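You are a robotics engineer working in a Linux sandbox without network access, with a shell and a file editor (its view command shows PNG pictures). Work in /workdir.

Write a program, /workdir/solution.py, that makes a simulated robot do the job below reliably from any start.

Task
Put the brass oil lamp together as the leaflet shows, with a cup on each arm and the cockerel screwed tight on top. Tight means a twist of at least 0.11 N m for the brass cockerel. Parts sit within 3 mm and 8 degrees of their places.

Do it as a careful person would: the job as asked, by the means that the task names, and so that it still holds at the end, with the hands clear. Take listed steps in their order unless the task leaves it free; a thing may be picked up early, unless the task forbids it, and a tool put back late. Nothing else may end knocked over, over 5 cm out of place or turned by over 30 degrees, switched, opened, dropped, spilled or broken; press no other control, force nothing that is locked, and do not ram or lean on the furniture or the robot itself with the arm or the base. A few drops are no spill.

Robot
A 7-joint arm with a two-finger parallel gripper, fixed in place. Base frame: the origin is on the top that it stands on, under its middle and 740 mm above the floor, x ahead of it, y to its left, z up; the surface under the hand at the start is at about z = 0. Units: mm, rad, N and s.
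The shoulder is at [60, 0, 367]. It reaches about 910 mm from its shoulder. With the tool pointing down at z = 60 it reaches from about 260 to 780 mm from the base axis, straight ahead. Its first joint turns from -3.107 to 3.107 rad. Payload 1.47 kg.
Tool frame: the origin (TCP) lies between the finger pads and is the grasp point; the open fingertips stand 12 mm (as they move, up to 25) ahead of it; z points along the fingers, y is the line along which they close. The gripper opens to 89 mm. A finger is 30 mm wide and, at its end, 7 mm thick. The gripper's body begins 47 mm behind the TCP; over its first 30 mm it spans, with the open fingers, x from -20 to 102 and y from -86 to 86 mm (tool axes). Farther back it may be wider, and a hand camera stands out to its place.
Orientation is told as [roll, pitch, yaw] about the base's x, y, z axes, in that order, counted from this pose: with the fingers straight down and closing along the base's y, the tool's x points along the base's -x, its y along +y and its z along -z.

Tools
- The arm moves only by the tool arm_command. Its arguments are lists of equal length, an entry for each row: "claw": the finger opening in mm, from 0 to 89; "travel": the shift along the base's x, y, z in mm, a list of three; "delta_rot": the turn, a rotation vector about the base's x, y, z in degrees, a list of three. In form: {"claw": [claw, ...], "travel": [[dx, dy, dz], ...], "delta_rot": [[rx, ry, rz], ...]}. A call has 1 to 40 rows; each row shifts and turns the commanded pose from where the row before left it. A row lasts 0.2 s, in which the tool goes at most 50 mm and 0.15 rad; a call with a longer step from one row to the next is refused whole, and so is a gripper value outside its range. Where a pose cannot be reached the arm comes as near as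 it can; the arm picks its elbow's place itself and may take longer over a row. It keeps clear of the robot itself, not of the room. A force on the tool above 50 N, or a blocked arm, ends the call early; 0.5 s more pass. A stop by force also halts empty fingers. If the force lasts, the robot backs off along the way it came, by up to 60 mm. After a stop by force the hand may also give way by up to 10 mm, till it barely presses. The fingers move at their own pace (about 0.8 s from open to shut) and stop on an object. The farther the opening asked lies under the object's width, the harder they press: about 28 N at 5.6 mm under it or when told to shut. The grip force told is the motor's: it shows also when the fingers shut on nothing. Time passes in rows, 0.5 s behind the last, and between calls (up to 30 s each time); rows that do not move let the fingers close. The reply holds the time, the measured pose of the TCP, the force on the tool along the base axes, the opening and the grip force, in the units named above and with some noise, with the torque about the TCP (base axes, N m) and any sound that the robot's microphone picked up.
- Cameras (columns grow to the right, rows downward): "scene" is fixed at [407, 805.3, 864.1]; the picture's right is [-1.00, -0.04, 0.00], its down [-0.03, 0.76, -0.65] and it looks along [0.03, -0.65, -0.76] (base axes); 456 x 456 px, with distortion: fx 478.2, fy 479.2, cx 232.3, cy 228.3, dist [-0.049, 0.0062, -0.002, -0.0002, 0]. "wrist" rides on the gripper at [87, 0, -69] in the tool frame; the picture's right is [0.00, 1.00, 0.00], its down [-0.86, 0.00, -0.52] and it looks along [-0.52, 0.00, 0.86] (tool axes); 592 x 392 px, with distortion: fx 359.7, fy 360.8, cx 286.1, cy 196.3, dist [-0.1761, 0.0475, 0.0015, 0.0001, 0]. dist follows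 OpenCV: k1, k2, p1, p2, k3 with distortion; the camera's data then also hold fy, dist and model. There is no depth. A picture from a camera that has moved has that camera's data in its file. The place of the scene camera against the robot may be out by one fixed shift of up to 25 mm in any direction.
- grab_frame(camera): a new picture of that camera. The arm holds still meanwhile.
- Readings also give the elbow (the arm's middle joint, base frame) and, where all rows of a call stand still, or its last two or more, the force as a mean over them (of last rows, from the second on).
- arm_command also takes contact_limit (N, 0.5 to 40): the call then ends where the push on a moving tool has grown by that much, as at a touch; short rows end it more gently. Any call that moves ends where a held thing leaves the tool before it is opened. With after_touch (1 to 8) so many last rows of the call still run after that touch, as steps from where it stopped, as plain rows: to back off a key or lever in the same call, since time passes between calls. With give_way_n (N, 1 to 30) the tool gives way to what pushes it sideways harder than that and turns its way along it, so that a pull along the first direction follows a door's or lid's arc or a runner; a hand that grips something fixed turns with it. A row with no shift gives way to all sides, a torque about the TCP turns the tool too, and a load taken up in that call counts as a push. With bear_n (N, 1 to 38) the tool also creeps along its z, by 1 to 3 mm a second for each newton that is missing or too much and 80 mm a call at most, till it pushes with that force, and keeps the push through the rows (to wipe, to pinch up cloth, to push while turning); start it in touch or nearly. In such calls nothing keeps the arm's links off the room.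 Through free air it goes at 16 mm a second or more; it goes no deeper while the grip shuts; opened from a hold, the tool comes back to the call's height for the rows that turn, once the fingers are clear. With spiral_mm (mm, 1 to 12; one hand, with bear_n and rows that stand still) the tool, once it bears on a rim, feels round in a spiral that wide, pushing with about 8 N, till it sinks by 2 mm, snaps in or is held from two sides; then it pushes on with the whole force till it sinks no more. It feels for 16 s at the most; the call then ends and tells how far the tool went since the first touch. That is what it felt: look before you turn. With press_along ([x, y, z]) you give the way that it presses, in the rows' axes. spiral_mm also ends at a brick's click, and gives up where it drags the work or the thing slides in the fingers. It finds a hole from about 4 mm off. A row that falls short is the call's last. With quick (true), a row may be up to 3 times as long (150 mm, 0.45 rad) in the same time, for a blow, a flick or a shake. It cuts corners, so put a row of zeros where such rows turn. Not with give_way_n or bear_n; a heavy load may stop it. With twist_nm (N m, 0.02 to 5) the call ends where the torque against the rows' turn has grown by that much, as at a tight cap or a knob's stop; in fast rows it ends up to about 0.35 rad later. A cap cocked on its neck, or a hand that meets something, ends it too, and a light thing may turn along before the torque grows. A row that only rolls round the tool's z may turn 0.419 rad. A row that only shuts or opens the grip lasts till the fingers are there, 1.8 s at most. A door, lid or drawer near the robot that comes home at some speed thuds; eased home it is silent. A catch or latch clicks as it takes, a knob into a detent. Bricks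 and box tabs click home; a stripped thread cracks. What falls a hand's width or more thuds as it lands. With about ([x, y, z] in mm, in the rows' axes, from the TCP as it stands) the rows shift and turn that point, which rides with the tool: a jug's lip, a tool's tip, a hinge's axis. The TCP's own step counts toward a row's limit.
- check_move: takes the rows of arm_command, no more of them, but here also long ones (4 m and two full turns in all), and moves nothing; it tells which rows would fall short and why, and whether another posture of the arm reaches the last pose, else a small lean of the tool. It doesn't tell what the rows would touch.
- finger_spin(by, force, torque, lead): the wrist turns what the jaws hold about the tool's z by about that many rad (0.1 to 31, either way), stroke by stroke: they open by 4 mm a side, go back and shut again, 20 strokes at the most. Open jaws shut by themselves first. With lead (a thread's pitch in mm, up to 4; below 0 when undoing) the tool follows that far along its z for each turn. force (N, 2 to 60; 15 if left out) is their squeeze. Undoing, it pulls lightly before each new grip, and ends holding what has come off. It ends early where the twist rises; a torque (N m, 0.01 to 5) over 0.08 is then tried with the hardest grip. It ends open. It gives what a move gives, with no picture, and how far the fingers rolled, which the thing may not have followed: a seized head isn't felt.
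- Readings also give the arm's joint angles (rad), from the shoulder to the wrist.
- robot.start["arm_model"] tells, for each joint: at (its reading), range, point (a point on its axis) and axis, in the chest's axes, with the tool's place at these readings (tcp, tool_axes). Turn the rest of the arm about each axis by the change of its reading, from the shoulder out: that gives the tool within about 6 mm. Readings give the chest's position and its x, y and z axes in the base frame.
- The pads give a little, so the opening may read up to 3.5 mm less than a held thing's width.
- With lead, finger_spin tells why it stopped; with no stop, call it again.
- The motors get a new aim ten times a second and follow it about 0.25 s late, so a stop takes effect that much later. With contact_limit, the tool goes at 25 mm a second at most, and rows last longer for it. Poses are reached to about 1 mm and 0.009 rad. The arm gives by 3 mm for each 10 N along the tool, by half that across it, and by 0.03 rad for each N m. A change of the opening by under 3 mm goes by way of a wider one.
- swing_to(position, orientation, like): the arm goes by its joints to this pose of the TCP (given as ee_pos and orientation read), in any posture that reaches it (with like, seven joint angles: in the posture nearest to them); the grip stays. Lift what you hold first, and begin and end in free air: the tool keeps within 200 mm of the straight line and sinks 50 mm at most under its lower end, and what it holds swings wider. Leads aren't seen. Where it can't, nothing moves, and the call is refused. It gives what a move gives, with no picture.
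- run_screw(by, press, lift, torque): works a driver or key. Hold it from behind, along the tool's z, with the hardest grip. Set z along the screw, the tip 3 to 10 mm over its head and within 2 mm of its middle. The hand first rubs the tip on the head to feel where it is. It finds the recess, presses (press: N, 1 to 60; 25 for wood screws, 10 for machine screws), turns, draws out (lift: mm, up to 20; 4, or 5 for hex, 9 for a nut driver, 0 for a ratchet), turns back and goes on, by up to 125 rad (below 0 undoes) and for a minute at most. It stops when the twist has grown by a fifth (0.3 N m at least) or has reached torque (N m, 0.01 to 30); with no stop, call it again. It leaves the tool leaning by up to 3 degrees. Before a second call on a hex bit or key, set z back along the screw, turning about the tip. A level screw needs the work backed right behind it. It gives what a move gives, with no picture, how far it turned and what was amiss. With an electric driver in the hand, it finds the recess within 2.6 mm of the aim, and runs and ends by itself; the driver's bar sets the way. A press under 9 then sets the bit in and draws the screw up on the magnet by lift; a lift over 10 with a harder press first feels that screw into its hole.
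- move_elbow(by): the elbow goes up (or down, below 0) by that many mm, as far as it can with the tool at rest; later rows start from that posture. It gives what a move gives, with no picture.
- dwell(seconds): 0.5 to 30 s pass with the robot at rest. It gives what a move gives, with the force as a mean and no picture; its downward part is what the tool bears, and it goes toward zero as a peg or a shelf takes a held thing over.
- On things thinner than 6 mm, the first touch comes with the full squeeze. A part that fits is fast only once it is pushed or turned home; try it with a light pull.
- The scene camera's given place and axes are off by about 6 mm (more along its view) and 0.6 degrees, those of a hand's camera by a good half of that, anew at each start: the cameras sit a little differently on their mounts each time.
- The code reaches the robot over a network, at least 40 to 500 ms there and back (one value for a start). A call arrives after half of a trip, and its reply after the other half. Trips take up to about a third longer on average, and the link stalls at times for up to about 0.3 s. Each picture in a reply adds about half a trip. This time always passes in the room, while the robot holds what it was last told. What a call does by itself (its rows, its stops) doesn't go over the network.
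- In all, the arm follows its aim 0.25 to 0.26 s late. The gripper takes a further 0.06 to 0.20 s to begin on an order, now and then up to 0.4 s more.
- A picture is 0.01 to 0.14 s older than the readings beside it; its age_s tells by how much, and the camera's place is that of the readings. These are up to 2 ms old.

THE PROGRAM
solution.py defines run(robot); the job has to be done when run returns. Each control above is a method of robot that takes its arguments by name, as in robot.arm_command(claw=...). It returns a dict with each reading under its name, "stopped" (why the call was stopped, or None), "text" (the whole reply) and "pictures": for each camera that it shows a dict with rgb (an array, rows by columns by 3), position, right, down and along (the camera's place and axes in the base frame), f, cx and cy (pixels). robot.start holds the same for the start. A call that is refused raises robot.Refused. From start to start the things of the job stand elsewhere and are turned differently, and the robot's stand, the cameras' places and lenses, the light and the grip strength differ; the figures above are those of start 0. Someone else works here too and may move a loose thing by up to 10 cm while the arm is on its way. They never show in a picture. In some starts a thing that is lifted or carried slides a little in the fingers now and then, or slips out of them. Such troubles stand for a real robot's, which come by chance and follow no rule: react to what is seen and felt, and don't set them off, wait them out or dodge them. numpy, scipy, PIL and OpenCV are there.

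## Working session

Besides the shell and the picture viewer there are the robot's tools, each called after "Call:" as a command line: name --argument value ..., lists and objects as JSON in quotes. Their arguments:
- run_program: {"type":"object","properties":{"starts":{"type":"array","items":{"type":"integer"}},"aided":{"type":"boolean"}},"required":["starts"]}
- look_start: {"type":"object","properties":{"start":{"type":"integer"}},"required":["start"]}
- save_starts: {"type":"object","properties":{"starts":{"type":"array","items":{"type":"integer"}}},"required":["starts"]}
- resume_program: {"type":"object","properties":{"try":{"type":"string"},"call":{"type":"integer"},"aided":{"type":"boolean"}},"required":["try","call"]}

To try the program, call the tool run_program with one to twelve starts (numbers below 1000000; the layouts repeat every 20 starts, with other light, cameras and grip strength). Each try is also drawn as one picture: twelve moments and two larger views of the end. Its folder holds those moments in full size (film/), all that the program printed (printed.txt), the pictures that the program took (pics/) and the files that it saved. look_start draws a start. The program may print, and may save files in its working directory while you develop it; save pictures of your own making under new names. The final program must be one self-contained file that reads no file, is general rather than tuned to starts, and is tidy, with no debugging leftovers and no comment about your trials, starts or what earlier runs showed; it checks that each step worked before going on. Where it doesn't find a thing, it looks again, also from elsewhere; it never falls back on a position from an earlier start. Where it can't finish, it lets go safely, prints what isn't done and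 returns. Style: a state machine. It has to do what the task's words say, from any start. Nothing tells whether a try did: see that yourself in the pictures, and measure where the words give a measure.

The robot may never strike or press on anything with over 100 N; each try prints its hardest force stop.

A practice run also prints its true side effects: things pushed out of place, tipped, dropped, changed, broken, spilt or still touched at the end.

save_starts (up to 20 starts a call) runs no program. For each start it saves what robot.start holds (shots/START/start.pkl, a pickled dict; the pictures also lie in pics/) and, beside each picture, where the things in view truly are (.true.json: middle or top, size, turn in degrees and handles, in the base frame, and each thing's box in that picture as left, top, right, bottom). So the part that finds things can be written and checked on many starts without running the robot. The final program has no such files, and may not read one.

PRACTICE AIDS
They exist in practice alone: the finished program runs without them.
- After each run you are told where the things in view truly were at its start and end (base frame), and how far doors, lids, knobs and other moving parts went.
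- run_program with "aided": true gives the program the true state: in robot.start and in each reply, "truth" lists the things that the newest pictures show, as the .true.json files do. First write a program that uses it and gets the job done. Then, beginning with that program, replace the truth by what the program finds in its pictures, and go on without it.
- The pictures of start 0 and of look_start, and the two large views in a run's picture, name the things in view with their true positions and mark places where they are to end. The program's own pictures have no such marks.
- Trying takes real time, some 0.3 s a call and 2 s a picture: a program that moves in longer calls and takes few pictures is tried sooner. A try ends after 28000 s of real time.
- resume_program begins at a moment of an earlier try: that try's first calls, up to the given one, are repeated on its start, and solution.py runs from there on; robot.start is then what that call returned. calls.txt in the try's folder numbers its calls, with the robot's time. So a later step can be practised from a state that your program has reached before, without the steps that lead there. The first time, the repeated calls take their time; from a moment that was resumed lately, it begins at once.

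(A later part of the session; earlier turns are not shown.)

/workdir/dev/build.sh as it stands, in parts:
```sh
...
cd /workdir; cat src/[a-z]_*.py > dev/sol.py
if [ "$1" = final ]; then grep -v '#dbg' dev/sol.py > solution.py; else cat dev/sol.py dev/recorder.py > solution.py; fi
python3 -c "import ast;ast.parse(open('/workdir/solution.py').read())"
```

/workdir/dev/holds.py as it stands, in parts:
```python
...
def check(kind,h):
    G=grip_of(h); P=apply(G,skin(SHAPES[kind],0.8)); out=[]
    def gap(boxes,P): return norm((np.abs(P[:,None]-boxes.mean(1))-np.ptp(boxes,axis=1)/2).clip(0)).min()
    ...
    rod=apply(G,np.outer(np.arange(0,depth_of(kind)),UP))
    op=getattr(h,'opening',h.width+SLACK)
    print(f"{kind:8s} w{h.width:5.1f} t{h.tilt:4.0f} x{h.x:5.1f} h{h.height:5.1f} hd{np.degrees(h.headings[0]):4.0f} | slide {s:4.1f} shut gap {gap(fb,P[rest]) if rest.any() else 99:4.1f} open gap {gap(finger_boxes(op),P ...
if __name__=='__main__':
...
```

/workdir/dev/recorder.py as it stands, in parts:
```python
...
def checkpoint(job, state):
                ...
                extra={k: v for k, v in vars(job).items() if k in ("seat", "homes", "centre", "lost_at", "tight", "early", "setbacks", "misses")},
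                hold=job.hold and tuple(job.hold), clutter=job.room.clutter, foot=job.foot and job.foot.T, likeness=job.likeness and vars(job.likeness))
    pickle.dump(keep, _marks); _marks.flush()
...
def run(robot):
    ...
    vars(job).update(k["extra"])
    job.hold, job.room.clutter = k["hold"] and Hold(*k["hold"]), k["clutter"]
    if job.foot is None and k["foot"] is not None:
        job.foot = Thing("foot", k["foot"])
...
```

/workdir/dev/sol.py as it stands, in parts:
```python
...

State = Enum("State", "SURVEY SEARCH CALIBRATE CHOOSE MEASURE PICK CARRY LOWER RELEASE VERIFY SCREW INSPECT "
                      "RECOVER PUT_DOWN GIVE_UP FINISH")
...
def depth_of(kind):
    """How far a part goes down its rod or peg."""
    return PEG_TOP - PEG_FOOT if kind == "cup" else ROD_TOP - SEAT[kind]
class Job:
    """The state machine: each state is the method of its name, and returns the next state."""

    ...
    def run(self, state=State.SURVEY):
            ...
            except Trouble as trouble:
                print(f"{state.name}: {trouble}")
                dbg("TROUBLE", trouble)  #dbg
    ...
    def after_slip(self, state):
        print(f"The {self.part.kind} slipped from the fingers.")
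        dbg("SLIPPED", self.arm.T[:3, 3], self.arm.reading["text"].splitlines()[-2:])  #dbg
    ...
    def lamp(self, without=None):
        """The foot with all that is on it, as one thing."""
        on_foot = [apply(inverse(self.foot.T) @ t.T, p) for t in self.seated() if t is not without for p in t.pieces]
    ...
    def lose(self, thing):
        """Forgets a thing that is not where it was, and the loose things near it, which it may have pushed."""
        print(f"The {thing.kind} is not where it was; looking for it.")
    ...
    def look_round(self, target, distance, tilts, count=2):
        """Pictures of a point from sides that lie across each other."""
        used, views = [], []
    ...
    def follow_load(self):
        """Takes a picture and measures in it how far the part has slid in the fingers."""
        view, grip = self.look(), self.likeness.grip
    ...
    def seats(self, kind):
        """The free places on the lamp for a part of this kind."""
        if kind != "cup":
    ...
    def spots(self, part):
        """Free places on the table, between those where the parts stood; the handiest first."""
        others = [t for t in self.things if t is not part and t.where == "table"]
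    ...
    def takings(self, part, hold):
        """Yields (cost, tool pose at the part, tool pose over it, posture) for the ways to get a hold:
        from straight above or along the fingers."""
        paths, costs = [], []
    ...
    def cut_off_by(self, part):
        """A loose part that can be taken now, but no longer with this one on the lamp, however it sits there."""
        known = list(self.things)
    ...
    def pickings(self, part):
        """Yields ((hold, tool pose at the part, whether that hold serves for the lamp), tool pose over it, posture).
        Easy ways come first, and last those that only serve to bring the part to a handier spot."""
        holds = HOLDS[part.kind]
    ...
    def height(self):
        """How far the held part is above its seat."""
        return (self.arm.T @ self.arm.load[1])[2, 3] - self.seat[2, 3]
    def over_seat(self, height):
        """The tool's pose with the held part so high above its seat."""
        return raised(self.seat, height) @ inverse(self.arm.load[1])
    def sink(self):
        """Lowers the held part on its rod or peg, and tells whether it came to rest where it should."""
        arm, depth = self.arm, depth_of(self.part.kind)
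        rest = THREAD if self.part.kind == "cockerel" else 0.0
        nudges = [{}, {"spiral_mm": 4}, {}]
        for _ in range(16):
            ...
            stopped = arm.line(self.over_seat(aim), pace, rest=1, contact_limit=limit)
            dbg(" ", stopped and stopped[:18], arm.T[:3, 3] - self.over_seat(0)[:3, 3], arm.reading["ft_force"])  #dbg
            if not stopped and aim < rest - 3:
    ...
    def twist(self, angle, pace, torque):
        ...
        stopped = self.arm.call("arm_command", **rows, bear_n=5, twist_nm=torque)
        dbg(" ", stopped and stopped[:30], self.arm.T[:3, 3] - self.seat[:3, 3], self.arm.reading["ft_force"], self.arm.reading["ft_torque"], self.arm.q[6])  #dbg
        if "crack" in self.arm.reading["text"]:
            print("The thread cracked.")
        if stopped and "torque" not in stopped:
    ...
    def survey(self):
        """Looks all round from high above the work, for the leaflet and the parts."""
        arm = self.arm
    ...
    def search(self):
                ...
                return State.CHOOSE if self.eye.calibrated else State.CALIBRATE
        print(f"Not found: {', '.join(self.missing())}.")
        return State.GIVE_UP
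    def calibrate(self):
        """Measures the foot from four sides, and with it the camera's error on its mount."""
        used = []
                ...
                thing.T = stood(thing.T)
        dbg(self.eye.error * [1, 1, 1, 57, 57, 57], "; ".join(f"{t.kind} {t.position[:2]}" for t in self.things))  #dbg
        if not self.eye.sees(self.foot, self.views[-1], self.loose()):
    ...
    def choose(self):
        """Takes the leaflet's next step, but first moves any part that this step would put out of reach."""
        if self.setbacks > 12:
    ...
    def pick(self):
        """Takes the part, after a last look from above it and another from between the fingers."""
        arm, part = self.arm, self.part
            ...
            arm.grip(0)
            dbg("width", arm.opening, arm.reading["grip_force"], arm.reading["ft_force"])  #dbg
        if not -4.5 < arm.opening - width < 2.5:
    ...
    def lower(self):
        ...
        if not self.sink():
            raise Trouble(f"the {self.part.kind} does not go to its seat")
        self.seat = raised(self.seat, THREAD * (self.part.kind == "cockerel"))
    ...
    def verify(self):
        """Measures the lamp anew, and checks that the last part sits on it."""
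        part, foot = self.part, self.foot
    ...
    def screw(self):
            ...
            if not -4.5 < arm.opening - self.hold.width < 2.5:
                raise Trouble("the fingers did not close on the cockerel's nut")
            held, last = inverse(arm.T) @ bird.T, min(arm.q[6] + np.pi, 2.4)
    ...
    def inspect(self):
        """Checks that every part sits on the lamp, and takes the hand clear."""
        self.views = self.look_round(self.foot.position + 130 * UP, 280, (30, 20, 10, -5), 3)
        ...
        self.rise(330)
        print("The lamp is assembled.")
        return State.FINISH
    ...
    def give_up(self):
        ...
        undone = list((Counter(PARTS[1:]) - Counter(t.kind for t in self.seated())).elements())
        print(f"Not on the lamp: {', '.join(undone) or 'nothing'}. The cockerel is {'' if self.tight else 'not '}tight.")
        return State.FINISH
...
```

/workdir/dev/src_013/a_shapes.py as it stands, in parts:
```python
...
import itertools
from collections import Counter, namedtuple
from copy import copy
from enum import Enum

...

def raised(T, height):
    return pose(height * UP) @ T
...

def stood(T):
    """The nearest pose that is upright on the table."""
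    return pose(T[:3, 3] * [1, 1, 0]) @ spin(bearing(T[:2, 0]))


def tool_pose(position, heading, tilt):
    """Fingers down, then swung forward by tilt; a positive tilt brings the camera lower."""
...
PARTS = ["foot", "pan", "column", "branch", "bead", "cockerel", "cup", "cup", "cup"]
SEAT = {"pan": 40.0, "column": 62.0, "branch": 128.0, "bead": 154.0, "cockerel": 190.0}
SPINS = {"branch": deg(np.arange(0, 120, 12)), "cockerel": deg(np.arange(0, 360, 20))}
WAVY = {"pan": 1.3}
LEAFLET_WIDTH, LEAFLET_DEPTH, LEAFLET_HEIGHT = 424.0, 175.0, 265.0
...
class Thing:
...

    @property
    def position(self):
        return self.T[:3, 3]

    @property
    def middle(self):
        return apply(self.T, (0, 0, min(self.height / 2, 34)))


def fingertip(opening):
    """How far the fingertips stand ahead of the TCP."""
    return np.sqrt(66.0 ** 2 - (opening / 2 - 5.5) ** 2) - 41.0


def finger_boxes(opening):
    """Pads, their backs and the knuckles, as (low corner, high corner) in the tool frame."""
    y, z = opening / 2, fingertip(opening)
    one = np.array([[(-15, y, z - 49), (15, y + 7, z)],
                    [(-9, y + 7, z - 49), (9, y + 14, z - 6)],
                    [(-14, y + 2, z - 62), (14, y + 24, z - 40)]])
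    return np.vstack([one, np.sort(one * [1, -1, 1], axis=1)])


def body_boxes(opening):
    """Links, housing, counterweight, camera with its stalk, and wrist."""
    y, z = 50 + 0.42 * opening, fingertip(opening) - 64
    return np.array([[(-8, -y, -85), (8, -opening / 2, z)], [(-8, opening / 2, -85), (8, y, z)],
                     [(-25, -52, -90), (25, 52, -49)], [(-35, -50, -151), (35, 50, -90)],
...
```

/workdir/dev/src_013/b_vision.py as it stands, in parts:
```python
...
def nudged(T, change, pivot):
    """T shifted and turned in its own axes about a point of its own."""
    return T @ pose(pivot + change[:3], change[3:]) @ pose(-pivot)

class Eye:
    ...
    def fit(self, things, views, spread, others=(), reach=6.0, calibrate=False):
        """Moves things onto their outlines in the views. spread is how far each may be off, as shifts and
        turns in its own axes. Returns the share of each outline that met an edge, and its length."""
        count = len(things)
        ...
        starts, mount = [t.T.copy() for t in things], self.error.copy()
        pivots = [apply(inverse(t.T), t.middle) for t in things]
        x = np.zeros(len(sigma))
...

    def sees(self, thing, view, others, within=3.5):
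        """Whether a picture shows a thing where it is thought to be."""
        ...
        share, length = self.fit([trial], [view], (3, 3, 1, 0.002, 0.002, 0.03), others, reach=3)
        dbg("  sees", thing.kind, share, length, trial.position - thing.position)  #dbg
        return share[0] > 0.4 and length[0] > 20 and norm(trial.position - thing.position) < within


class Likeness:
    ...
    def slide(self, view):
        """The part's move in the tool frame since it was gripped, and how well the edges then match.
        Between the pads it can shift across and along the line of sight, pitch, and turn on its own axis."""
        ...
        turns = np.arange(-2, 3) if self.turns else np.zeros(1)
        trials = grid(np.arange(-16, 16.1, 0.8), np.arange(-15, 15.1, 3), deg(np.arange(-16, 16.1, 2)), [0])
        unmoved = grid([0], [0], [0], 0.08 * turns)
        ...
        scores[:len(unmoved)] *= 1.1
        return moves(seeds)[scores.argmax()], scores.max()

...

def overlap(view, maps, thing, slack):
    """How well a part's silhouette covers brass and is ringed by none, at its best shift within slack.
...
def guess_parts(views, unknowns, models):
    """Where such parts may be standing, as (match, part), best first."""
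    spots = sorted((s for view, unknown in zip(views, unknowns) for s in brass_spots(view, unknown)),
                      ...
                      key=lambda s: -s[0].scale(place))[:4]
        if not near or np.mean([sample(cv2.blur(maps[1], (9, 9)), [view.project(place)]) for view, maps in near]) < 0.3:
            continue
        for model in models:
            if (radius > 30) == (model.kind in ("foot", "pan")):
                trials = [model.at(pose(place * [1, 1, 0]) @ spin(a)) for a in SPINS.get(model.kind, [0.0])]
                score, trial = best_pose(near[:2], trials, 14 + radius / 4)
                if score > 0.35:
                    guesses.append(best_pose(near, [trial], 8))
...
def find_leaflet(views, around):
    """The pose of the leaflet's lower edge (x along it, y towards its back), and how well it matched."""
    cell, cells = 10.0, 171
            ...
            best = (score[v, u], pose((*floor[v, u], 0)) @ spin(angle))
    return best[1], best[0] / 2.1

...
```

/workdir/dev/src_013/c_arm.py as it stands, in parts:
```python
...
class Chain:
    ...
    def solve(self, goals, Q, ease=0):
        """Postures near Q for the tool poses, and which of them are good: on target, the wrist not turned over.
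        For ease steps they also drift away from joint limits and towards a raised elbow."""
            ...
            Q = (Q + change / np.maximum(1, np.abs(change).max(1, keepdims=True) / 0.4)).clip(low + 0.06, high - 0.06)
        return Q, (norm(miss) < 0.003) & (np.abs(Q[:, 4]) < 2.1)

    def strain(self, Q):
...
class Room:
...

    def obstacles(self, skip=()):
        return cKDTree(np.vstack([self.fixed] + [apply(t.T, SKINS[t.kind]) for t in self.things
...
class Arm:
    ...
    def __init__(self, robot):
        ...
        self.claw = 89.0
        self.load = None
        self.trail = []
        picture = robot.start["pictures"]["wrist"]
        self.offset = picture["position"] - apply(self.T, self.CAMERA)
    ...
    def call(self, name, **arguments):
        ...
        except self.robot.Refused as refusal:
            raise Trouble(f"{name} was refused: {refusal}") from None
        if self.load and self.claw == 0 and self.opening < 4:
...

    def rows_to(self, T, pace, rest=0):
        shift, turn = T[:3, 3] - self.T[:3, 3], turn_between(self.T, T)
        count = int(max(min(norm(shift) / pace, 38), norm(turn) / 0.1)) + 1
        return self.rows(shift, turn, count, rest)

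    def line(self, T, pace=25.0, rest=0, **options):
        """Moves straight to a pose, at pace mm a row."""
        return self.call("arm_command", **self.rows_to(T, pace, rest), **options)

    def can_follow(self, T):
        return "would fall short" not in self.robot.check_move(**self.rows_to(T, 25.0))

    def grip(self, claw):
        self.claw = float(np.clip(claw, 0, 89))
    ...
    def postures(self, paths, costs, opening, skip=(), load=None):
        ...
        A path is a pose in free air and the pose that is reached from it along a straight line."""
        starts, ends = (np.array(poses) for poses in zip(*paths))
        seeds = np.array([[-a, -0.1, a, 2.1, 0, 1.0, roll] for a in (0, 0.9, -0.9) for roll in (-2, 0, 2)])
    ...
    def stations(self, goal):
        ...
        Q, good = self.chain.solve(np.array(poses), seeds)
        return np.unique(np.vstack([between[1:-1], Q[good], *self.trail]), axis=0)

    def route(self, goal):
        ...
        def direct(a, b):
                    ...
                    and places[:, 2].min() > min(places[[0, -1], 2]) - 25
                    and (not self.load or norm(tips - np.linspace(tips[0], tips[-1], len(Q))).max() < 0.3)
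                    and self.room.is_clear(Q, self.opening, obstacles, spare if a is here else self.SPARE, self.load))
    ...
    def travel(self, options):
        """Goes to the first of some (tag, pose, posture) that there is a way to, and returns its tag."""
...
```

```bash
cd /workdir && grep -h "sees foot" runs/01[23]*/log.txt | python3 -c "
import sys,re,numpy as np
R=[[float(x) for x in re.findall(r'-?\d+\.\d*',l.split('foot')[1])] for l in sys.stdin]
R=np.array(R); print(len(R), np.sort(R[:,1])[:6], np.sort(np.linalg.norm(R[:,2:4],axis=1))[-6:])"; grep -h -A4 "VERIFY cockerel" runs/01[23]*/log.txt | grep "\] cockerel" | cut -c1-120; grep -h -B3 -A12 "\[0.45\] \[[ 0-9-]*\.[0-9]* " runs/01[23]*/log.txt | grep -A12 "MEASURE cockerel" | cut -c1-140 | head -30; grep -h -A3 "MEASURE branch" runs/01[23]*/log.txt | grep -A3 "0.56" | cut -c1-140
```

```text
100 [66. 73. 78. 90. 94. 95.] [2.47872951 2.48646335 2.6925824  2.96305586 3.70994609 4.08872841]
[198] cockerel [0.85] [403.] [  0.24  -0.14 197.76] [-0.06  0.55 -0.92]
[267] cockerel [0.76] [381.] [  0.19  -0.44 189.78] [-0.22  0.65 -2.19]
[167] cockerel [0.71] [429.] [ -0.67  -0.44 197.87] [-0.99 -0.02 -1.89]
[235] cockerel [0.72] [417.] [ -0.56   0.15 190.18] [-0.2   0.17 -1.14]
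[170] cockerel [0.73] [423.] [  0.81  -0.57 197.83] [-0.1  -0.33  0.5 ]
[252] cockerel [0.74] [373.] [  0.13  -0.37 190.09] [-0.35  0.03  1.12]
[187] cockerel [0.8] [443.] [  0.54  -0.7  197.93] [-0.54  0.39  0.17]
[281] cockerel [0.45] [413.] [  0.63  -0.44 190.29] [ 1.15 -0.45 14.  ]
[172] cockerel [0.66] [407.] [ -0.1   -0.29 197.45] [ 0.42 -0.    1.09]
[244] cockerel [0.81] [397.] [  0.14   0.47 190.04] [ 0.49 -0.31  0.03]
[202] cockerel [0.73] [396.] [  0.11  -0.5  198.28] [-0.38  0.06  0.71]
[281] cockerel [0.63] [365.] [  0.19  -0.09 190.43] [-0.64 -0.94 -5.17]
[176] cockerel [0.79] [431.] [  0.42   0.33 197.91] [-0.18 -0.13 -0.37]
[248] cockerel [0.7] [381.] [  0.82   0.06 190.25] [-0.48 -0.2   0.07]
[212] cockerel [0.54] [404.] [  0.86  -0.6  197.87] [0.16 1.4  8.98]
[283] cockerel [0.53] [375.] [  0.91   0.03 190.11] [0.82 1.09 8.23]
[179] cockerel [0.7] [406.] [ -0.69  -1.47 198.08] [-0.91  0.85 -4.56]
[250] cockerel [0.77] [425.] [ -0.07  -0.83 190.4 ] [-0.27  0.87  2.48]
[236] cockerel [0.72] [440.] [  0.08  -0.32 197.76] [-0.72  0.28  0.77]
[297] cockerel [0.69] [398.] [  0.1   -0.41 190.4 ] [-1.21  0.81  5.1 ]
[163] MEASURE cockerel 331.4
[168] [0.45] [ 229.02 -145.4     0.1 ]
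[168] SEARCH  340.8
[175]   guess cockerel [ 229.73 -145.23    0.51] 0.7330727610491206 [0.8] [336.]
[175] CHOOSE  351.7
[175] MEASURE cockerel 351.7
[180] [0.85] [ 229.02 -144.86    0.55]
[180] PICK cockerel 368.3
[182]   sees cockerel [0.78] [211.] [1.5  0.1  1.56]
[182] [ 230.05 -144.81    1.15] (29.6, 15) heading 82.0 True [-0.73 -0.25 -0.12  2.97  0.3   0.61  0.6 ]
[184] None [ 1.65 -0.49  0.6 ]
[185]   sees cockerel [0.92] [282.] [ 0.1   1.54 -0.5 ]
[186] width 29.4 27.8 [0.1, 0.2, -0.7]
[189] in hand 29.4 [-0.  0. -0.] [0. 0. 0.] 0.65
[97] [0.56] [272.84 -90.46   0.08]
[97] PICK branch 246.1
[99]   sees branch [0.72] [828.] [-1.09 -1.53 -0.18]
--
```

```bash
cd /workdir && python3 - <<'E'
import re
def sub(path,old,new,count=1):
    s=open(path).read()
    assert s.count(old)>=1,(path,old)
    assert count!=1 or s.count(old)==1,(path,old,s.count(old))
    open(path,'w').write(s.replace(old,new))
A,B,C='src/a_shapes.py','src/b_vision.py','src/c_arm.py'
sub(A,'''def raised(T, height):''','''def toppled(angle):
    return pose(turn=(angle, 0, 0))


def raised(T, height):''')
sub(A,'''def stood(T):
    """The nearest pose that is upright on the table."""
    return pose(T[:3, 3] * [1, 1, 0]) @ spin(bearing(T[:2, 0]))


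''','')
sub(A,'''SPINS = {"branch": deg(np.arange(0, 120, 12)), "cockerel": deg(np.arange(0, 360, 20))}
''','''# The turns that make a part look different, and how far it leans in the ways that it can lie after a fall.
SPINS = {"branch": deg(np.arange(0, 120, 12)), "cockerel": deg(np.arange(0, 360, 15))}
RESTS = {"column": deg([96, 180]), "bead": deg([80]), "cockerel": deg([101, -101]), "cup": deg([68, 180])}
''')
sub(A,'''    @property
    def middle(self):
        return apply(self.T, (0, 0, min(self.height / 2, 34)))
''','''    @property
    def middle(self):
        return apply(self.T, (0, 0, min(self.height / 2, 34)))

    @property
    def corners(self):
        return apply(self.T, np.vstack(self.pieces))

    @property
    def upright(self):
        return lean(self.T) < 0.3

    @property
    def spins(self):
        return SPINS.get(self.kind, [0.0]) if abs(self.T[2, 2]) > 0.9 else SPINS["cockerel"]

    def spun(self, angle):
        """Turned about the vertical through its middle."""
        return self.at(pose(self.middle) @ spin(angle) @ pose(-self.middle) @ self.T)

    def settle(self):
        """Rests it on the table, quite upright if it nearly is."""
        if self.upright:
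            self.T = pose(self.position) @ spin(bearing(self.T[:2, 0]))
        self.T = raised(self.T, -self.corners[:, 2].min())
        return self
''')
sub(B,'''    """T shifted and turned in its own axes about a point of its own."""
    return T @ pose(pivot + change[:3], change[3:]) @ pose(-pivot)''','''    """T shifted, and turned about a point."""
    return pose(pivot + change[:3], change[3:]) @ pose(-pivot) @ T''')
sub(B,'''as shifts and
        turns in its own axes. Returns''','''as shifts and
        turns. Returns''')
sub(B,'''pivots = [apply(inverse(t.T), t.middle) for t in things]''','''pivots = [t.middle for t in things]''')
sub(B,'''        dbg("  sees", thing.kind, share, length, trial.position - thing.position)  #dbg
        return share[0] > 0.4 and length[0] > 20 and norm(trial.position - thing.position) < within
''','''        sight = thing.middle - view.T[:3, 3]
        aside = norm(np.cross(trial.middle - thing.middle, sight / norm(sight)))
        dbg("  sees", thing.kind, share, length, trial.position - thing.position, round(aside, 1))  #dbg
        return share[0] > 0.35 and length[0] > 20 and aside < within
''')
sub(B,"def sees(self, thing, view, others, within=3.5):","def sees(self, thing, view, others, within=3.0):")
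sub(B,"np.arange(-16, 16.1, 0.8), np.arange(-15, 15.1, 3)","np.arange(-20, 20.1, 0.8), np.arange(-21, 21.1, 3)")
sub(B,'''    """Where such parts may be standing, as (match, part), best first."""''','''    """Where parts may be that stand or lie like these models, as (match, part), best first."""''')
sub(B,'''                trials = [model.at(pose(place * [1, 1, 0]) @ spin(a)) for a in SPINS.get(model.kind, [0.0])]
                score, trial = best_pose(near[:2], trials, 14 + radius / 4)
''','''                there = model.at(pose((place - model.middle) * [1, 1, 0]) @ model.T)
                score, trial = best_pose(near[:2], [there.spun(a) for a in model.spins], 14 + radius / 4)
''')
sub(B,'''        if not near or np.mean([sample(cv2.blur(maps[1], (9, 9)), [view.project(place)]) for view, maps in near]) < 0.3:
            continue
''','''        if not near or np.mean([sample(cv2.blur(brass, (9, 9)), [v.project(place)]) for v, (_, brass) in near]) < 0.3:
            continue
''')
sub(C,'''which of them are good: on target, the wrist not turned over.''','''which of them are good: on target and not contorted.''')
sub(C,'''        return Q, (norm(miss) < 0.003) & (np.abs(Q[:, 4]) < 2.1)
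''','''        return Q, (norm(miss) < 0.003) & (Q[:, 1] > -1.05) & (np.abs(Q[:, 4]) < 2.1) & (Q[:, 5] > 0.05)
''')
sub(C,'''        self.trail = []
''','''        self.trail, self.refused = [], []
''')
sub(C,'''            raise Trouble(f"{name} was refused: {refusal}") from None''','''            raise NoWay(f"{name} was refused: {refusal}") from None''')
sub(C,'''    def can_follow(self, T):
        return "would fall short" not in self.robot.check_move(**self.rows_to(T, 25.0))

''','')
sub(C,'''    def rows_to(self, T, pace, rest=0):
        shift, turn = T[:3, 3] - self.T[:3, 3], turn_between(self.T, T)
        count = int(max(min(norm(shift) / pace, 38), norm(turn) / 0.1)) + 1
        return self.rows(shift, turn, count, rest)

    def line(self, T, pace=25.0, rest=0, **options):
        """Moves straight to a pose, at pace mm a row."""
        return self.call("arm_command", **self.rows_to(T, pace, rest), **options)
''','''    def line(self, T, pace=25.0, rest=0, **options):
        """Moves straight to a pose, at pace mm a row."""
        shift, turn = T[:3, 3] - self.T[:3, 3], turn_between(self.T, T)
        count = int(max(min(norm(shift) / pace, 38), norm(turn) / 0.1)) + 1
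        return self.call("arm_command", **self.rows(shift, turn, count, rest), **options)
''')
sub(C,'''        return np.unique(np.vstack([between[1:-1], Q[good], *self.trail]), axis=0)
''','''        Q = np.unique(np.vstack([between[1:-1], Q[good], *self.trail]), axis=0)
        return Q[[not self.was_refused(q) for q in Q]]

    def was_refused(self, q):
        return any(norm((q - other)[:6]) < 0.25 for other in self.refused)
''')
sub(C,"norm(tips - np.linspace(tips[0], tips[-1], len(Q))).max() < 0.3)","norm(tips - np.linspace(tips[0], tips[-1], len(Q))).max() < 0.4)")
s=open(C).read()
a=s.index("        for tag, T, goal in itertools.islice(options, 8):"); b=s.index("    def aim_at")
s=s[:a]+'''        self.refused = []
        for tag, T, goal in itertools.islice(options, 10):
            while not self.was_refused(goal) and len(self.refused) < 8 and (way := self.route(goal)):
                self.trail = self.trail[-4:] + [self.q] + way[:-1]
                for q in way:
                    try:
                        self.swing(T if q is goal else self.chain.forward(q)[0][0], q)
                    except NoWay:
                        self.refused.append(q)
                        break
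                else:
                    if norm(self.T[:3, 3] - T[:3, 3]) < 6:
                        return tag
                    self.refused.append(goal)
        raise NoWay("no clear way")

'''+s[b:]
open(C,'w').write(s)
E
python3 --version; grep -rn "python\|Python" runs/013_start2/printed.txt | head -2
```

```text
Python 3.13.15
```

```bash
cd /workdir && cat > src/d_job.py <<'E'
# ---------------------------------------------------------------- the job

# How far a part may be from where it is thought to be, as shifts and turns.
STANDING = np.array([10.0, 10.0, 0.2, 0.002, 0.002, 0.2])
LYING = np.array([10.0, 10.0, 1.0, 0.04, 0.04, 0.2])
ON_LAMP = np.array([1.0, 1.0, 2.0, 0.01, 0.01, 0.2])
ALL_ROUND = deg(np.arange(0, 360, 15))


class Hold:
    """A way to hold a part: its width between the pads, the tool's tilt against its axis, and the point of the pads
    (tool x, and back from their end) that lies on that axis at a height. A grip is its pose in the tool frame."""

    def __init__(self, width, tilt, x, height, headings=ALL_ROUND, back=0.0, slack=20.0):
        self.width, self.opening, self.height = width, width + slack, height
        self.tilt = tilt  #dbg
        T = tool_pose((0, 0, 0), 0.0, deg(tilt))
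        T[:3, 3] = height * UP - apply(T, (x, 0, fingertip(width) - back))
        self.grips = [inverse(spin(heading) @ T) for heading in headings]


# Parts are held deep between the pads, and aslant if they go far down the rod, so that the rod passes the hand.
# The steep holds are for parts that have fallen over.
HOLDS = {
    "pan": [Hold(26, t, 12 * np.sign(t), 7.5) for t in (40, 38, -40, 20, 0, -20)],
    "column": [Hold(28, t, t / 5, 45) for t in (40, 37, -40, 20, 0, -20, -55)]
    + [Hold(38, t, 0, 21, back=8) for t in (-55, -70, -85, 70, -145)],
    "branch": [Hold(27.4, t, x, height, ARM_ANGLES + turn) for t, x, height, turn in (
        (35, 16.2, 11.3, 0), (-35, -16.2, 11.3, np.pi), (35, 5.2, 17, np.pi), (-35, -5.2, 17, 0), (0, 8, 8, 0),
        (0, -8, 8, np.pi))],
    "bead": [Hold(32, t, 11 * np.tanh(t / 22), 5) for t in (15, 0, 30, -15, -30, -45)]
    + [Hold(33, t, 0, 19.5, back=8) for t in (-50, -65, -80, 50, 65)],
    "cockerel": [Hold(10, t, t / 5, 30, deg([0, 180])) for t in (0, 20, -20, 35, -40, -55)]
    + [Hold(29.6, t, 11 * np.tanh(t / 22), 5, deg([18, -18, 162, 198])) for t in (0, 25, -25, -45)]
    + [Hold(29.6, t, 0, 10, deg([90, -90]), back=8, slack=36) for t in (-85, -75, -95)],
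    "cup": [Hold(46, t, t / 5, 15) for t in (15, 0, 30, -15, -30, 40, -45, -55)]
    + [Hold(23.7, t, 0, 5, back=8) for t in (-145, -160)],
}
NUT_HOLD = Hold(29.6, 0, 0, 5.5, deg([0, 180]), slack=36)
HOVER = 24.0
SCREWED = 190.0
TIGHT = 0.24
LAST_ROLL = 1.3
PATIENCE = 14

State = Enum("State", "SURVEY SEARCH CALIBRATE CHOOSE MEASURE PICK CARRY LOWER RELEASE VERIFY SCREW INSPECT "
                      "DROPPED RECOVER PUT_DOWN GIVE_UP FINISH")


def depth_of(kind):
    """How far a part goes down its rod or peg."""
    return PEG_TOP - PEG_FOOT if kind == "cup" else ROD_TOP - SEAT[kind]


def leeway(thing):
    return ON_LAMP if thing.where == "lamp" else STANDING if thing.upright else LYING


class Job:
    """The state machine: each state is the method of its name, and returns the next state."""

    def __init__(self, robot):
        self.arm, self.eye = Arm(robot), Eye()
        self.room = self.arm.room
        self.things = self.room.things
        self.foot = self.part = self.hold = self.seat = self.likeness = None
        self.centre, self.lost_at = work_centre(robot.start), None
        self.views, self.homes = [], []
        self.misses = Counter()
        self.early = self.tight = False
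        self.setbacks = 0

    def run(self, state=State.SURVEY):
        while state is not State.FINISH:
            checkpoint(self, state)  #dbg
            dbg(state.name, self.part.kind if self.part else "", self.arm.reading["clock"])  #dbg
            try:
                state = getattr(self, state.name.lower())()
            except Slipped:
                print(f"The {self.part.kind} slipped from the fingers.")
                dbg("SLIPPED", self.arm.T[:3, 3], self.arm.reading["text"].splitlines()[-1][:60])  #dbg
                self.arm.load = None
                state = State.RELEASE if state is State.LOWER else State.DROPPED
            except Trouble as trouble:
                print(f"{state.name}: {trouble}")
                dbg("TROUBLE", trouble)  #dbg
                self.setbacks += 1
                state = State.RECOVER if self.setbacks <= PATIENCE else State.GIVE_UP

    # ------------------------------------------------------------ what is known

    def seated(self):
        return [t for t in self.things if t.where == "lamp"]

    def loose(self):
        return [t for t in self.things if t.where == "table" and t is not self.foot]

    def besides(self, thing):
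        return [t for t in self.things if t is not thing]

    def missing(self):
        return list((Counter(PARTS) - Counter(t.kind for t in self.things)).elements())

    def named(self, kind):
        return next(t for t in self.things if t.kind == kind)

    def lamp(self, without=None):
        """The foot with all that is on it, as one thing."""
        on_foot = [apply(inverse(self.foot.T) @ t.T, p) for t in self.seated() if t is not without for p in t.pieces]
        return Thing("foot", self.foot.T, pieces=SHAPES["foot"] + on_foot)

    def add(self, thing):
        if thing.kind == "foot":
            for part in self.seated():
                part.T = pose(thing.position - self.foot.position) @ part.T
            self.foot = thing
        self.things.append(thing)

    def lose(self, thing):
        """Forgets a thing that is not where it was, and the loose things near it, which it may have pushed."""
        print(f"Looking for the {thing.kind}.")
        self.lost_at = thing.position * [1, 1, 0]
        near = [t for t in self.loose() if norm(t.position - self.lost_at) < 120 + thing.radius]
        self.things[:] = [t for t in self.besides(thing) if t not in near]
        self.setbacks += 1
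        return State.SEARCH

    # ------------------------------------------------------------ looking

    def look(self):
        return self.eye.correct(self.arm.picture())

    def look_round(self, target, distance, tilts, count=2):
        """Pictures of a point from sides that lie across each other."""
        used, views = [], []

        def repeats(heading):
            return sum(3 * np.cos(heading - u) ** 2 + 0.5 * np.cos(heading - u) for u in used) / max(len(used), 1)

        for _ in range(count):
            self.arm.aim_at(target, distance, ALL_ROUND, deg(tilts), repeats)
            used.append(heading_of(self.arm.T))
            views.append(self.look())
        return views

    def unknown(self, views):
        """For each view, the pixels in which no new part is to be looked for."""
        sheet = leaflet_sheet(self.room.leaflet, 5)
        return [self.eye.blocked(view, self.things) | view.fingers(14) | view.mask([sheet]) for view in views]

    def identify(self, views):
        """Adds those missing parts whose outlines the views show. Once things have been handled, they may lie."""
        models = []
        for kind in dict.fromkeys(self.missing()):
            rests = [0, *RESTS.get(kind, [])] if self.setbacks else [0]
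            models += [self.lamp()] if kind == "foot" and self.foot else [Thing(kind, toppled(a)).settle() for a in rests]
        guesses = guess_parts(views, self.unknown(views), models)
        while guesses:
            lead, first = guesses[0]
            rivals = [g for g in guesses if norm((g[1].middle - first.middle)[:2]) < 25 and g[0] > lead - 0.12]
            guesses, found = [g for g in guesses if g not in rivals], []
            for match, thing in rivals:
                if thing.kind in self.missing() and all(
                        norm((thing.middle - t.middle)[:2]) > 0.5 * (thing.radius + t.radius) for t in self.things):
                    share, length = copy(self.eye).fit([thing], views, leeway(thing), self.things,
                                                       calibrate=not self.eye.calibrated)
                    dbg("  guess", thing.kind, thing.position, np.degrees(lean(thing.T)).round(), round(match, 2), share, length)  #dbg
                    if share[0] > 0.55 and length[0] > 70:
                        found.append((match + share[0], Thing(thing.kind, thing.T).settle()))
            if found:
                self.add(max(found, key=lambda f: f[0])[1])
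        if self.things and not self.eye.calibrated:
            self.eye.fit(self.things, self.views, STANDING, calibrate=True)
        self.room.furnish(find_clutter(views, self.unknown(views), self.centre))

    def refit(self, thing, reach):
        """A thing as the newest views show it, tried at other turns too if it fits poorly, and how well it fits."""
        best = (0.0, thing)
        for angle in sorted(thing.spins, key=lambda a: abs(wrap(a))):
            trial = thing.spun(angle)
            share, _ = self.eye.fit([trial], self.views, leeway(thing), self.besides(thing), reach)
            best = max(best, (share[0], trial), key=lambda b: b[0])
            if best[0] > 0.7:
                break
        return best[1], best[0]

    def sits(self, part):
        """Whether a part is seen in its place on the lamp, if need be at a second look."""
        for again in (False, True):
            if again:
                self.views = self.look_round(part.middle, 230, (20, 35, 5, -10), 3)
            seen, share = self.refit(part, reach=4)
            dbg(part.kind, np.array([share]), seen.position - self.foot.position, np.degrees(turn_between(part.T, seen.T)))  #dbg
            if share > 0.4 and norm(seen.position - part.position) < 4 and lean(seen.T) < deg(8):
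                if part.kind == "branch":
                    part.T = seen.T
                elif part.kind == "cockerel":
                    part.T = raised(pose(self.foot.position), seen.position[2]) @ spin(bearing(seen.T[:2, 0]))
                    self.tight &= part.position[2] < SCREWED + 3
                return True
        return False

    def follow_load(self):
        """Takes a picture and measures in it how far the part has slid in the fingers."""
        view, grip = self.look(), self.likeness.grip
        slide = self.likeness.slide(view)
        d = inverse(grip) @ slide @ grip  #dbg
        dbg("in hand", self.arm.opening, d[:3, 3], np.degrees(turn_between(np.eye(4), d)).round(1), round(self.likeness.score, 2))  #dbg
        self.arm.load = self.part, slide @ grip
        self.part.T = view.tool @ slide @ grip
        return view

    # ------------------------------------------------------------ planning

    def seats(self, kind):
        """The free places on the lamp for a part of this kind."""
        if kind != "cup":
            return [self.foot.position + SEAT[kind] * UP]
        pegs = [apply(self.named("branch").T @ spin(a), (PEG_RADIUS, 0, PEG_FOOT)) for a in ARM_ANGLES]
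        return [p for p in pegs if all(norm(t.position - p) > 25 for t in self.seated())]

    def spots(self, part):
        """Free places on the table, between those where the parts stood; the handiest first."""
        places = np.array([(a + b) / 2 for a, b in itertools.combinations_with_replacement(self.homes, 2)])
        points = self.room.obstacles([part]).data
        room = cKDTree(points[points[:, 2] < 200, :2]).query(places[:, :2])[0] - max(part.radius, part.height / 2)
        awkward = np.abs(norm((places - self.arm.chain.shoulder)[:, :2]) - 430) - 2 * np.minimum(room, 110)
        return [places[k] for k in np.argsort(awkward) if room[k] > 12]

    def placings(self, part, hold, grip, goals, depth):
        """Yields (the part's pose, tool pose over it, posture) for the ways to lower a part so held to a goal."""
        paths = [(raised(end, depth + HOVER), end) for goal in goals for end in [goal @ inverse(grip)]]
        for _, k, q in self.arm.postures(paths, np.zeros(len(paths)), hold.opening, [part], (part, grip)):
            yield goals[k], paths[k][0], q

    def onto_lamp(self, part, hold, grip):
        goals = [pose(seat) @ spin(a) for seat in self.seats(part.kind) for a in ALL_ROUND]
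        return self.placings(part, hold, grip, goals, depth_of(part.kind))

    def onto_table(self, part, hold, grip):
        """The ways to stand a part on the table, and after them those to lay it down."""
        spots = self.spots(part)[:12]
        for angle, k in itertools.product(deg([0, 100, -100]), range(0, len(spots), 4)):
            rest = part.at(pose(turn=angle * grip[1, :3])).settle()
            goals = [pose(spot - rest.middle * [1, 1, 0]) @ rest.spun(a).T for spot in spots[k:k + 4] for a in ALL_ROUND]
            yield from itertools.islice(self.placings(part, hold, grip, goals, 15), 4)

    def takings(self, part, hold):
        """Yields (cost, tool pose at the part, tool pose over it, posture) for the ways to get a hold:
        from straight above or along the fingers."""
        lift = part.corners[:, 2].max() + 35 - apply(part.T, hold.height * UP)[2]
        ends = [end for grip in hold.grips for end in [part.T @ inverse(grip)] if abs(end[2, 1]) < 0.14]
        paths = [(pose(lift * way) @ end, end) for end in ends for way in (UP, end[:3, 2] / min(end[2, 2], -0.5))]
        for cost, k, q in self.arm.postures(paths, [0, 1] * len(ends), hold.opening, [part]):
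            over, end = paths[k]
            if self.room.can_lift(part, (over - end)[:3, 3]):
                yield cost, end, over, q

    def can_take(self, part):
        return any(next(self.takings(part, hold), None) for hold in HOLDS[part.kind])

    def cut_off_by(self, part):
        """A loose part that can be taken now, but no longer with this one on the lamp, however it sits there."""
        known = list(self.things)
        placed = [part.at(pose(seat) @ spin(a)) for seat in self.seats(part.kind)
                  for a in SPINS.get(part.kind, [0])[::3]]
        for later in self.loose():
            if later is not part:
                self.things[:] = self.besides(part) + placed
                cut_off = not self.can_take(later)
                self.things[:] = known
                if cut_off and self.can_take(later):
                    return later
        return None

    def pickings(self, part):
        """Yields ((hold, tool pose at the part, whether that hold serves for the lamp), tool pose over it, posture).
        Easy ways come first, and last those that only serve to bring the part to a handier spot."""
        holds = HOLDS[part.kind]
        first = self.misses[part.kind] % len(holds)
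        later = []
        for hold in holds[first:] + holds[:first]:
            ways = list(itertools.islice(self.takings(part, hold), 2))
            serves = bool(ways and not self.early and next(self.onto_lamp(part, hold, hold.grips[0]), None))
            for cost, end, over, q in ways:
                if serves and cost < 1.8:
                    yield (hold, end, True), over, q
                else:
                    later.append((cost + 4 * (not serves), ((hold, end, serves), over, q)))
        yield from (option for _, option in sorted(later, key=lambda o: o[0]))

    # ------------------------------------------------------------ handling

    def rise(self, height):
        """Takes the hand straight up, as far as that goes, until all of it is above a height, and opens it."""
        arm = self.arm
        lowest = apply(arm.T, box_corners(np.vstack([finger_boxes(89), body_boxes(89)])))[..., 2].min()
        if lowest < height:
            arm.line(raised(arm.T, height - lowest), pace=30)
        if arm.claw < 89:
            arm.grip(89)

    def close_on(self, hold):
        """Shuts the fingers and tells whether they have found the width of a hold."""
        self.arm.grip(0)
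        dbg("width", self.arm.opening, self.arm.reading["grip_force"], self.arm.reading["ft_force"], self.arm.reading["ft_torque"])  #dbg
        return -4.5 < self.arm.opening - hold.width < 2.5

    def let_go(self, where):
        self.part.T, self.part.where, self.arm.load = self.seat, where, None
        self.arm.grip(self.hold.opening)

    def height(self):
        """How far the held part is above its seat."""
        return (self.arm.T @ self.arm.load[1])[2, 3] - self.seat[2, 3]

    def over_seat(self, height):
        """The tool's pose with the held part so high above its seat."""
        return raised(self.seat, height) @ inverse(self.arm.load[1])

    def sink(self):
        """Lowers the held part on its rod or peg, and tells whether it came to rest where it should."""
        arm, depth = self.arm, depth_of(self.part.kind)
        nudges = [{}, {"spiral_mm": 4}, {}]
        for _ in range(16):
            before = self.height()
            if before > max(depth - 4, 4):
                aim, pace, limit = depth - 7, 2, 4
            elif before > 8:
                aim, pace, limit = max(before - 40, 5), 5, 7
            else:
                aim, pace, limit = -5, 1.5, 5
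            stopped = arm.line(self.over_seat(aim), pace, rest=1, contact_limit=limit)
            dbg(" ", stopped and stopped[:18], arm.T[:3, 3] - self.over_seat(0)[:3, 3], arm.reading["ft_force"])  #dbg
            if not stopped and aim < -3:
                return False
            if stopped and self.height() < 2:
                return True
            if before - self.height() < 1:
                self.follow_load()
                if self.height() < 2:
                    return True
                if not nudges:
                    return False
                arm.call("arm_command", **arm.rows(rest=7), bear_n=6, press_along=[0, 0, -1], **nudges.pop(0))
                dbg("  nudge", arm.T[:3, 3] - self.over_seat(0)[:3, 3], arm.reading["ft_force"], arm.reading["text"].splitlines()[-1])  #dbg
                if self.height() < before - 2:
                    self.seat[:2, 3] = (arm.T @ arm.load[1])[:2, 3]
                if self.height() < 2:
                    return True
        return False

    def twist(self, angle, pace, torque):
        """Turns the tool clockwise, pressing lightly, until the twist has grown by torque.
        Returns how far it went and why it stopped early."""
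        arm, before = self.arm, heading_of(self.arm.T)
        rows = arm.rows(turn=-angle * UP, count=int(angle / pace) + 1, rest=1)
        stopped = arm.call("arm_command", **rows, bear_n=5, twist_nm=torque)
        dbg(" ", stopped and stopped[:40], arm.T[:3, 3] - self.seat[:3, 3], arm.reading["ft_force"], arm.reading["ft_torque"], arm.q[6])  #dbg
        if "crack" in arm.reading["text"]:
            print("The thread cracked.")
        return angle / 2 + wrap(before - heading_of(arm.T) - angle / 2), stopped or ""

    def stroke(self, roll):
        """Screws on from a roll of the wrist until the cockerel is tight or the wrist can go no farther.
        Returns the roll that was reached."""
        for _ in range(3):
            turn, stopped = self.twist(LAST_ROLL - roll, 0.12, TIGHT / 2)
            roll += turn
            if "torque" in stopped:
                turn, stopped = self.twist(0.4, 0.03, TIGHT)
                roll += turn
                self.tight = "torque" in stopped
            if stopped or roll > LAST_ROLL - 0.3:
                break
        return roll

    # ------------------------------------------------------------ states: finding the parts

    def survey(self):
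        """Looks all round from high above the work, for the leaflet and the parts."""
        arm = self.arm
        self.rise(400)
        self.views = []
        for turn in deg(np.arange(30, 360, 60)):
            T = tool_pose(self.centre + 430 * UP, bearing(self.centre - arm.chain.shoulder) + turn, deg(-5))
            with suppress(NoWay):
                arm.travel((None, T, q) for _, _, q in arm.postures([(T, T)], [0], arm.opening))
                self.views.append(self.look())
        if not self.views:
            raise NoWay("no clear way to look at the table")
        if self.room.leaflet is None:
            self.room.leaflet = find_leaflet(self.views, self.centre)
        dbg("leaflet", self.room.leaflet[:2, 3], len(self.views))  #dbg
        self.identify(self.views)
        return State.CHOOSE

    def search(self):
        """Looks for what is missing: where it was lost, then along the table. Failing that, all is surveyed anew."""
        places = [] if self.lost_at is None else [self.lost_at]
        places += [self.centre + x * self.room.leaflet[:3, 0] for x in (280, -280, 0, 520, -520)]
        self.lost_at = None
        for place in places:
            self.room.floor = 265.0 if "foot" in self.missing() else 80.0
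            self.rise(self.room.floor + 25)
            with suppress(NoWay):
                views = self.look_round(place, 300 + 0.6 * self.room.floor, (-10, 5, -25, 20), 3)
                self.views += views
                self.identify(views)
            if not self.missing():
                return State.CHOOSE
        print(f"Not found: {', '.join(self.missing())}.")
        self.things[:] = [t for t in self.things if t not in self.loose()]
        self.setbacks += PATIENCE / 2
        return State.SURVEY if self.setbacks <= PATIENCE else State.GIVE_UP

    def calibrate(self):
        """Measures the foot from four sides, and with it the camera's error on its mount."""
        used = []
        for height, distance, tilts in ((60, 290, (20, 10, 0)), (110, 270, (35, 25, 10)), (50, 270, (-5, 5, 15)),
                                        (120, 260, (30, 20, 10))):
            self.arm.aim_at(self.foot.position + height * UP, distance, ALL_ROUND, deg(tilts),
                            lambda h: sum(2.5 * max(0, 1 - abs(wrap(h - u)) / 1.7) for u in used))
            used.append(heading_of(self.arm.T))
            self.views.append(self.look())
        for reach in (5, 2):
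            self.eye.fit(self.things, self.views, STANDING, reach=reach, calibrate=True)
            self.eye.calibrated = True
            for thing in self.things:
                thing.settle()
        dbg(self.eye.error * [1, 1, 1, 57, 57, 57], "; ".join(f"{t.kind} {t.position[:2]}" for t in self.things))  #dbg
        if not self.eye.sees(self.foot, self.views[-1], self.loose()):
            self.eye.calibrated, self.views = False, []
            return self.lose(self.foot)
        self.homes = [t.position.copy() for t in self.things]
        return State.CHOOSE

    # ------------------------------------------------------------ states: one part after the other

    def choose(self):
        """Takes the leaflet's next step, but first moves any part that this step would put out of reach."""
        if self.setbacks > PATIENCE:
            return State.GIVE_UP
        if self.missing():
            return State.SEARCH
        self.room.floor = 0.0
        if not self.eye.calibrated:
            return State.CALIBRATE
        if self.named("cockerel").where == "lamp" and not self.tight:
            self.part = self.named("cockerel")
            return State.SCREW
        waiting = sorted(self.loose(), key=lambda t: (PARTS.index(t.kind), -abs(norm(t.position) - 480)))
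        if not waiting:
            return State.INSPECT
        self.part = self.cut_off_by(waiting[0]) or waiting[0]
        self.early = self.part is not waiting[0]
        return State.MEASURE

    def measure(self):
        """Measures the next part from close by."""
        part = self.part
        self.views = self.look_round(part.middle, 170 + 1.5 * part.radius, (5, -10, 20, -25, 35), 3 - part.upright)
        seen, share = self.refit(part, reach=6)
        dbg(np.array([share]), seen.position, np.degrees(lean(seen.T)).round(1))  #dbg
        part.T = seen.settle().T
        return State.PICK if share > 0.55 else self.lose(part)

    def pick(self):
        """Takes the part, after a last look from above it and another from between the fingers."""
        arm, part, others = self.arm, self.part, self.besides(self.part)
        self.hold, end, serves = arm.travel(self.pickings(part))
        grip = inverse(end) @ part.T
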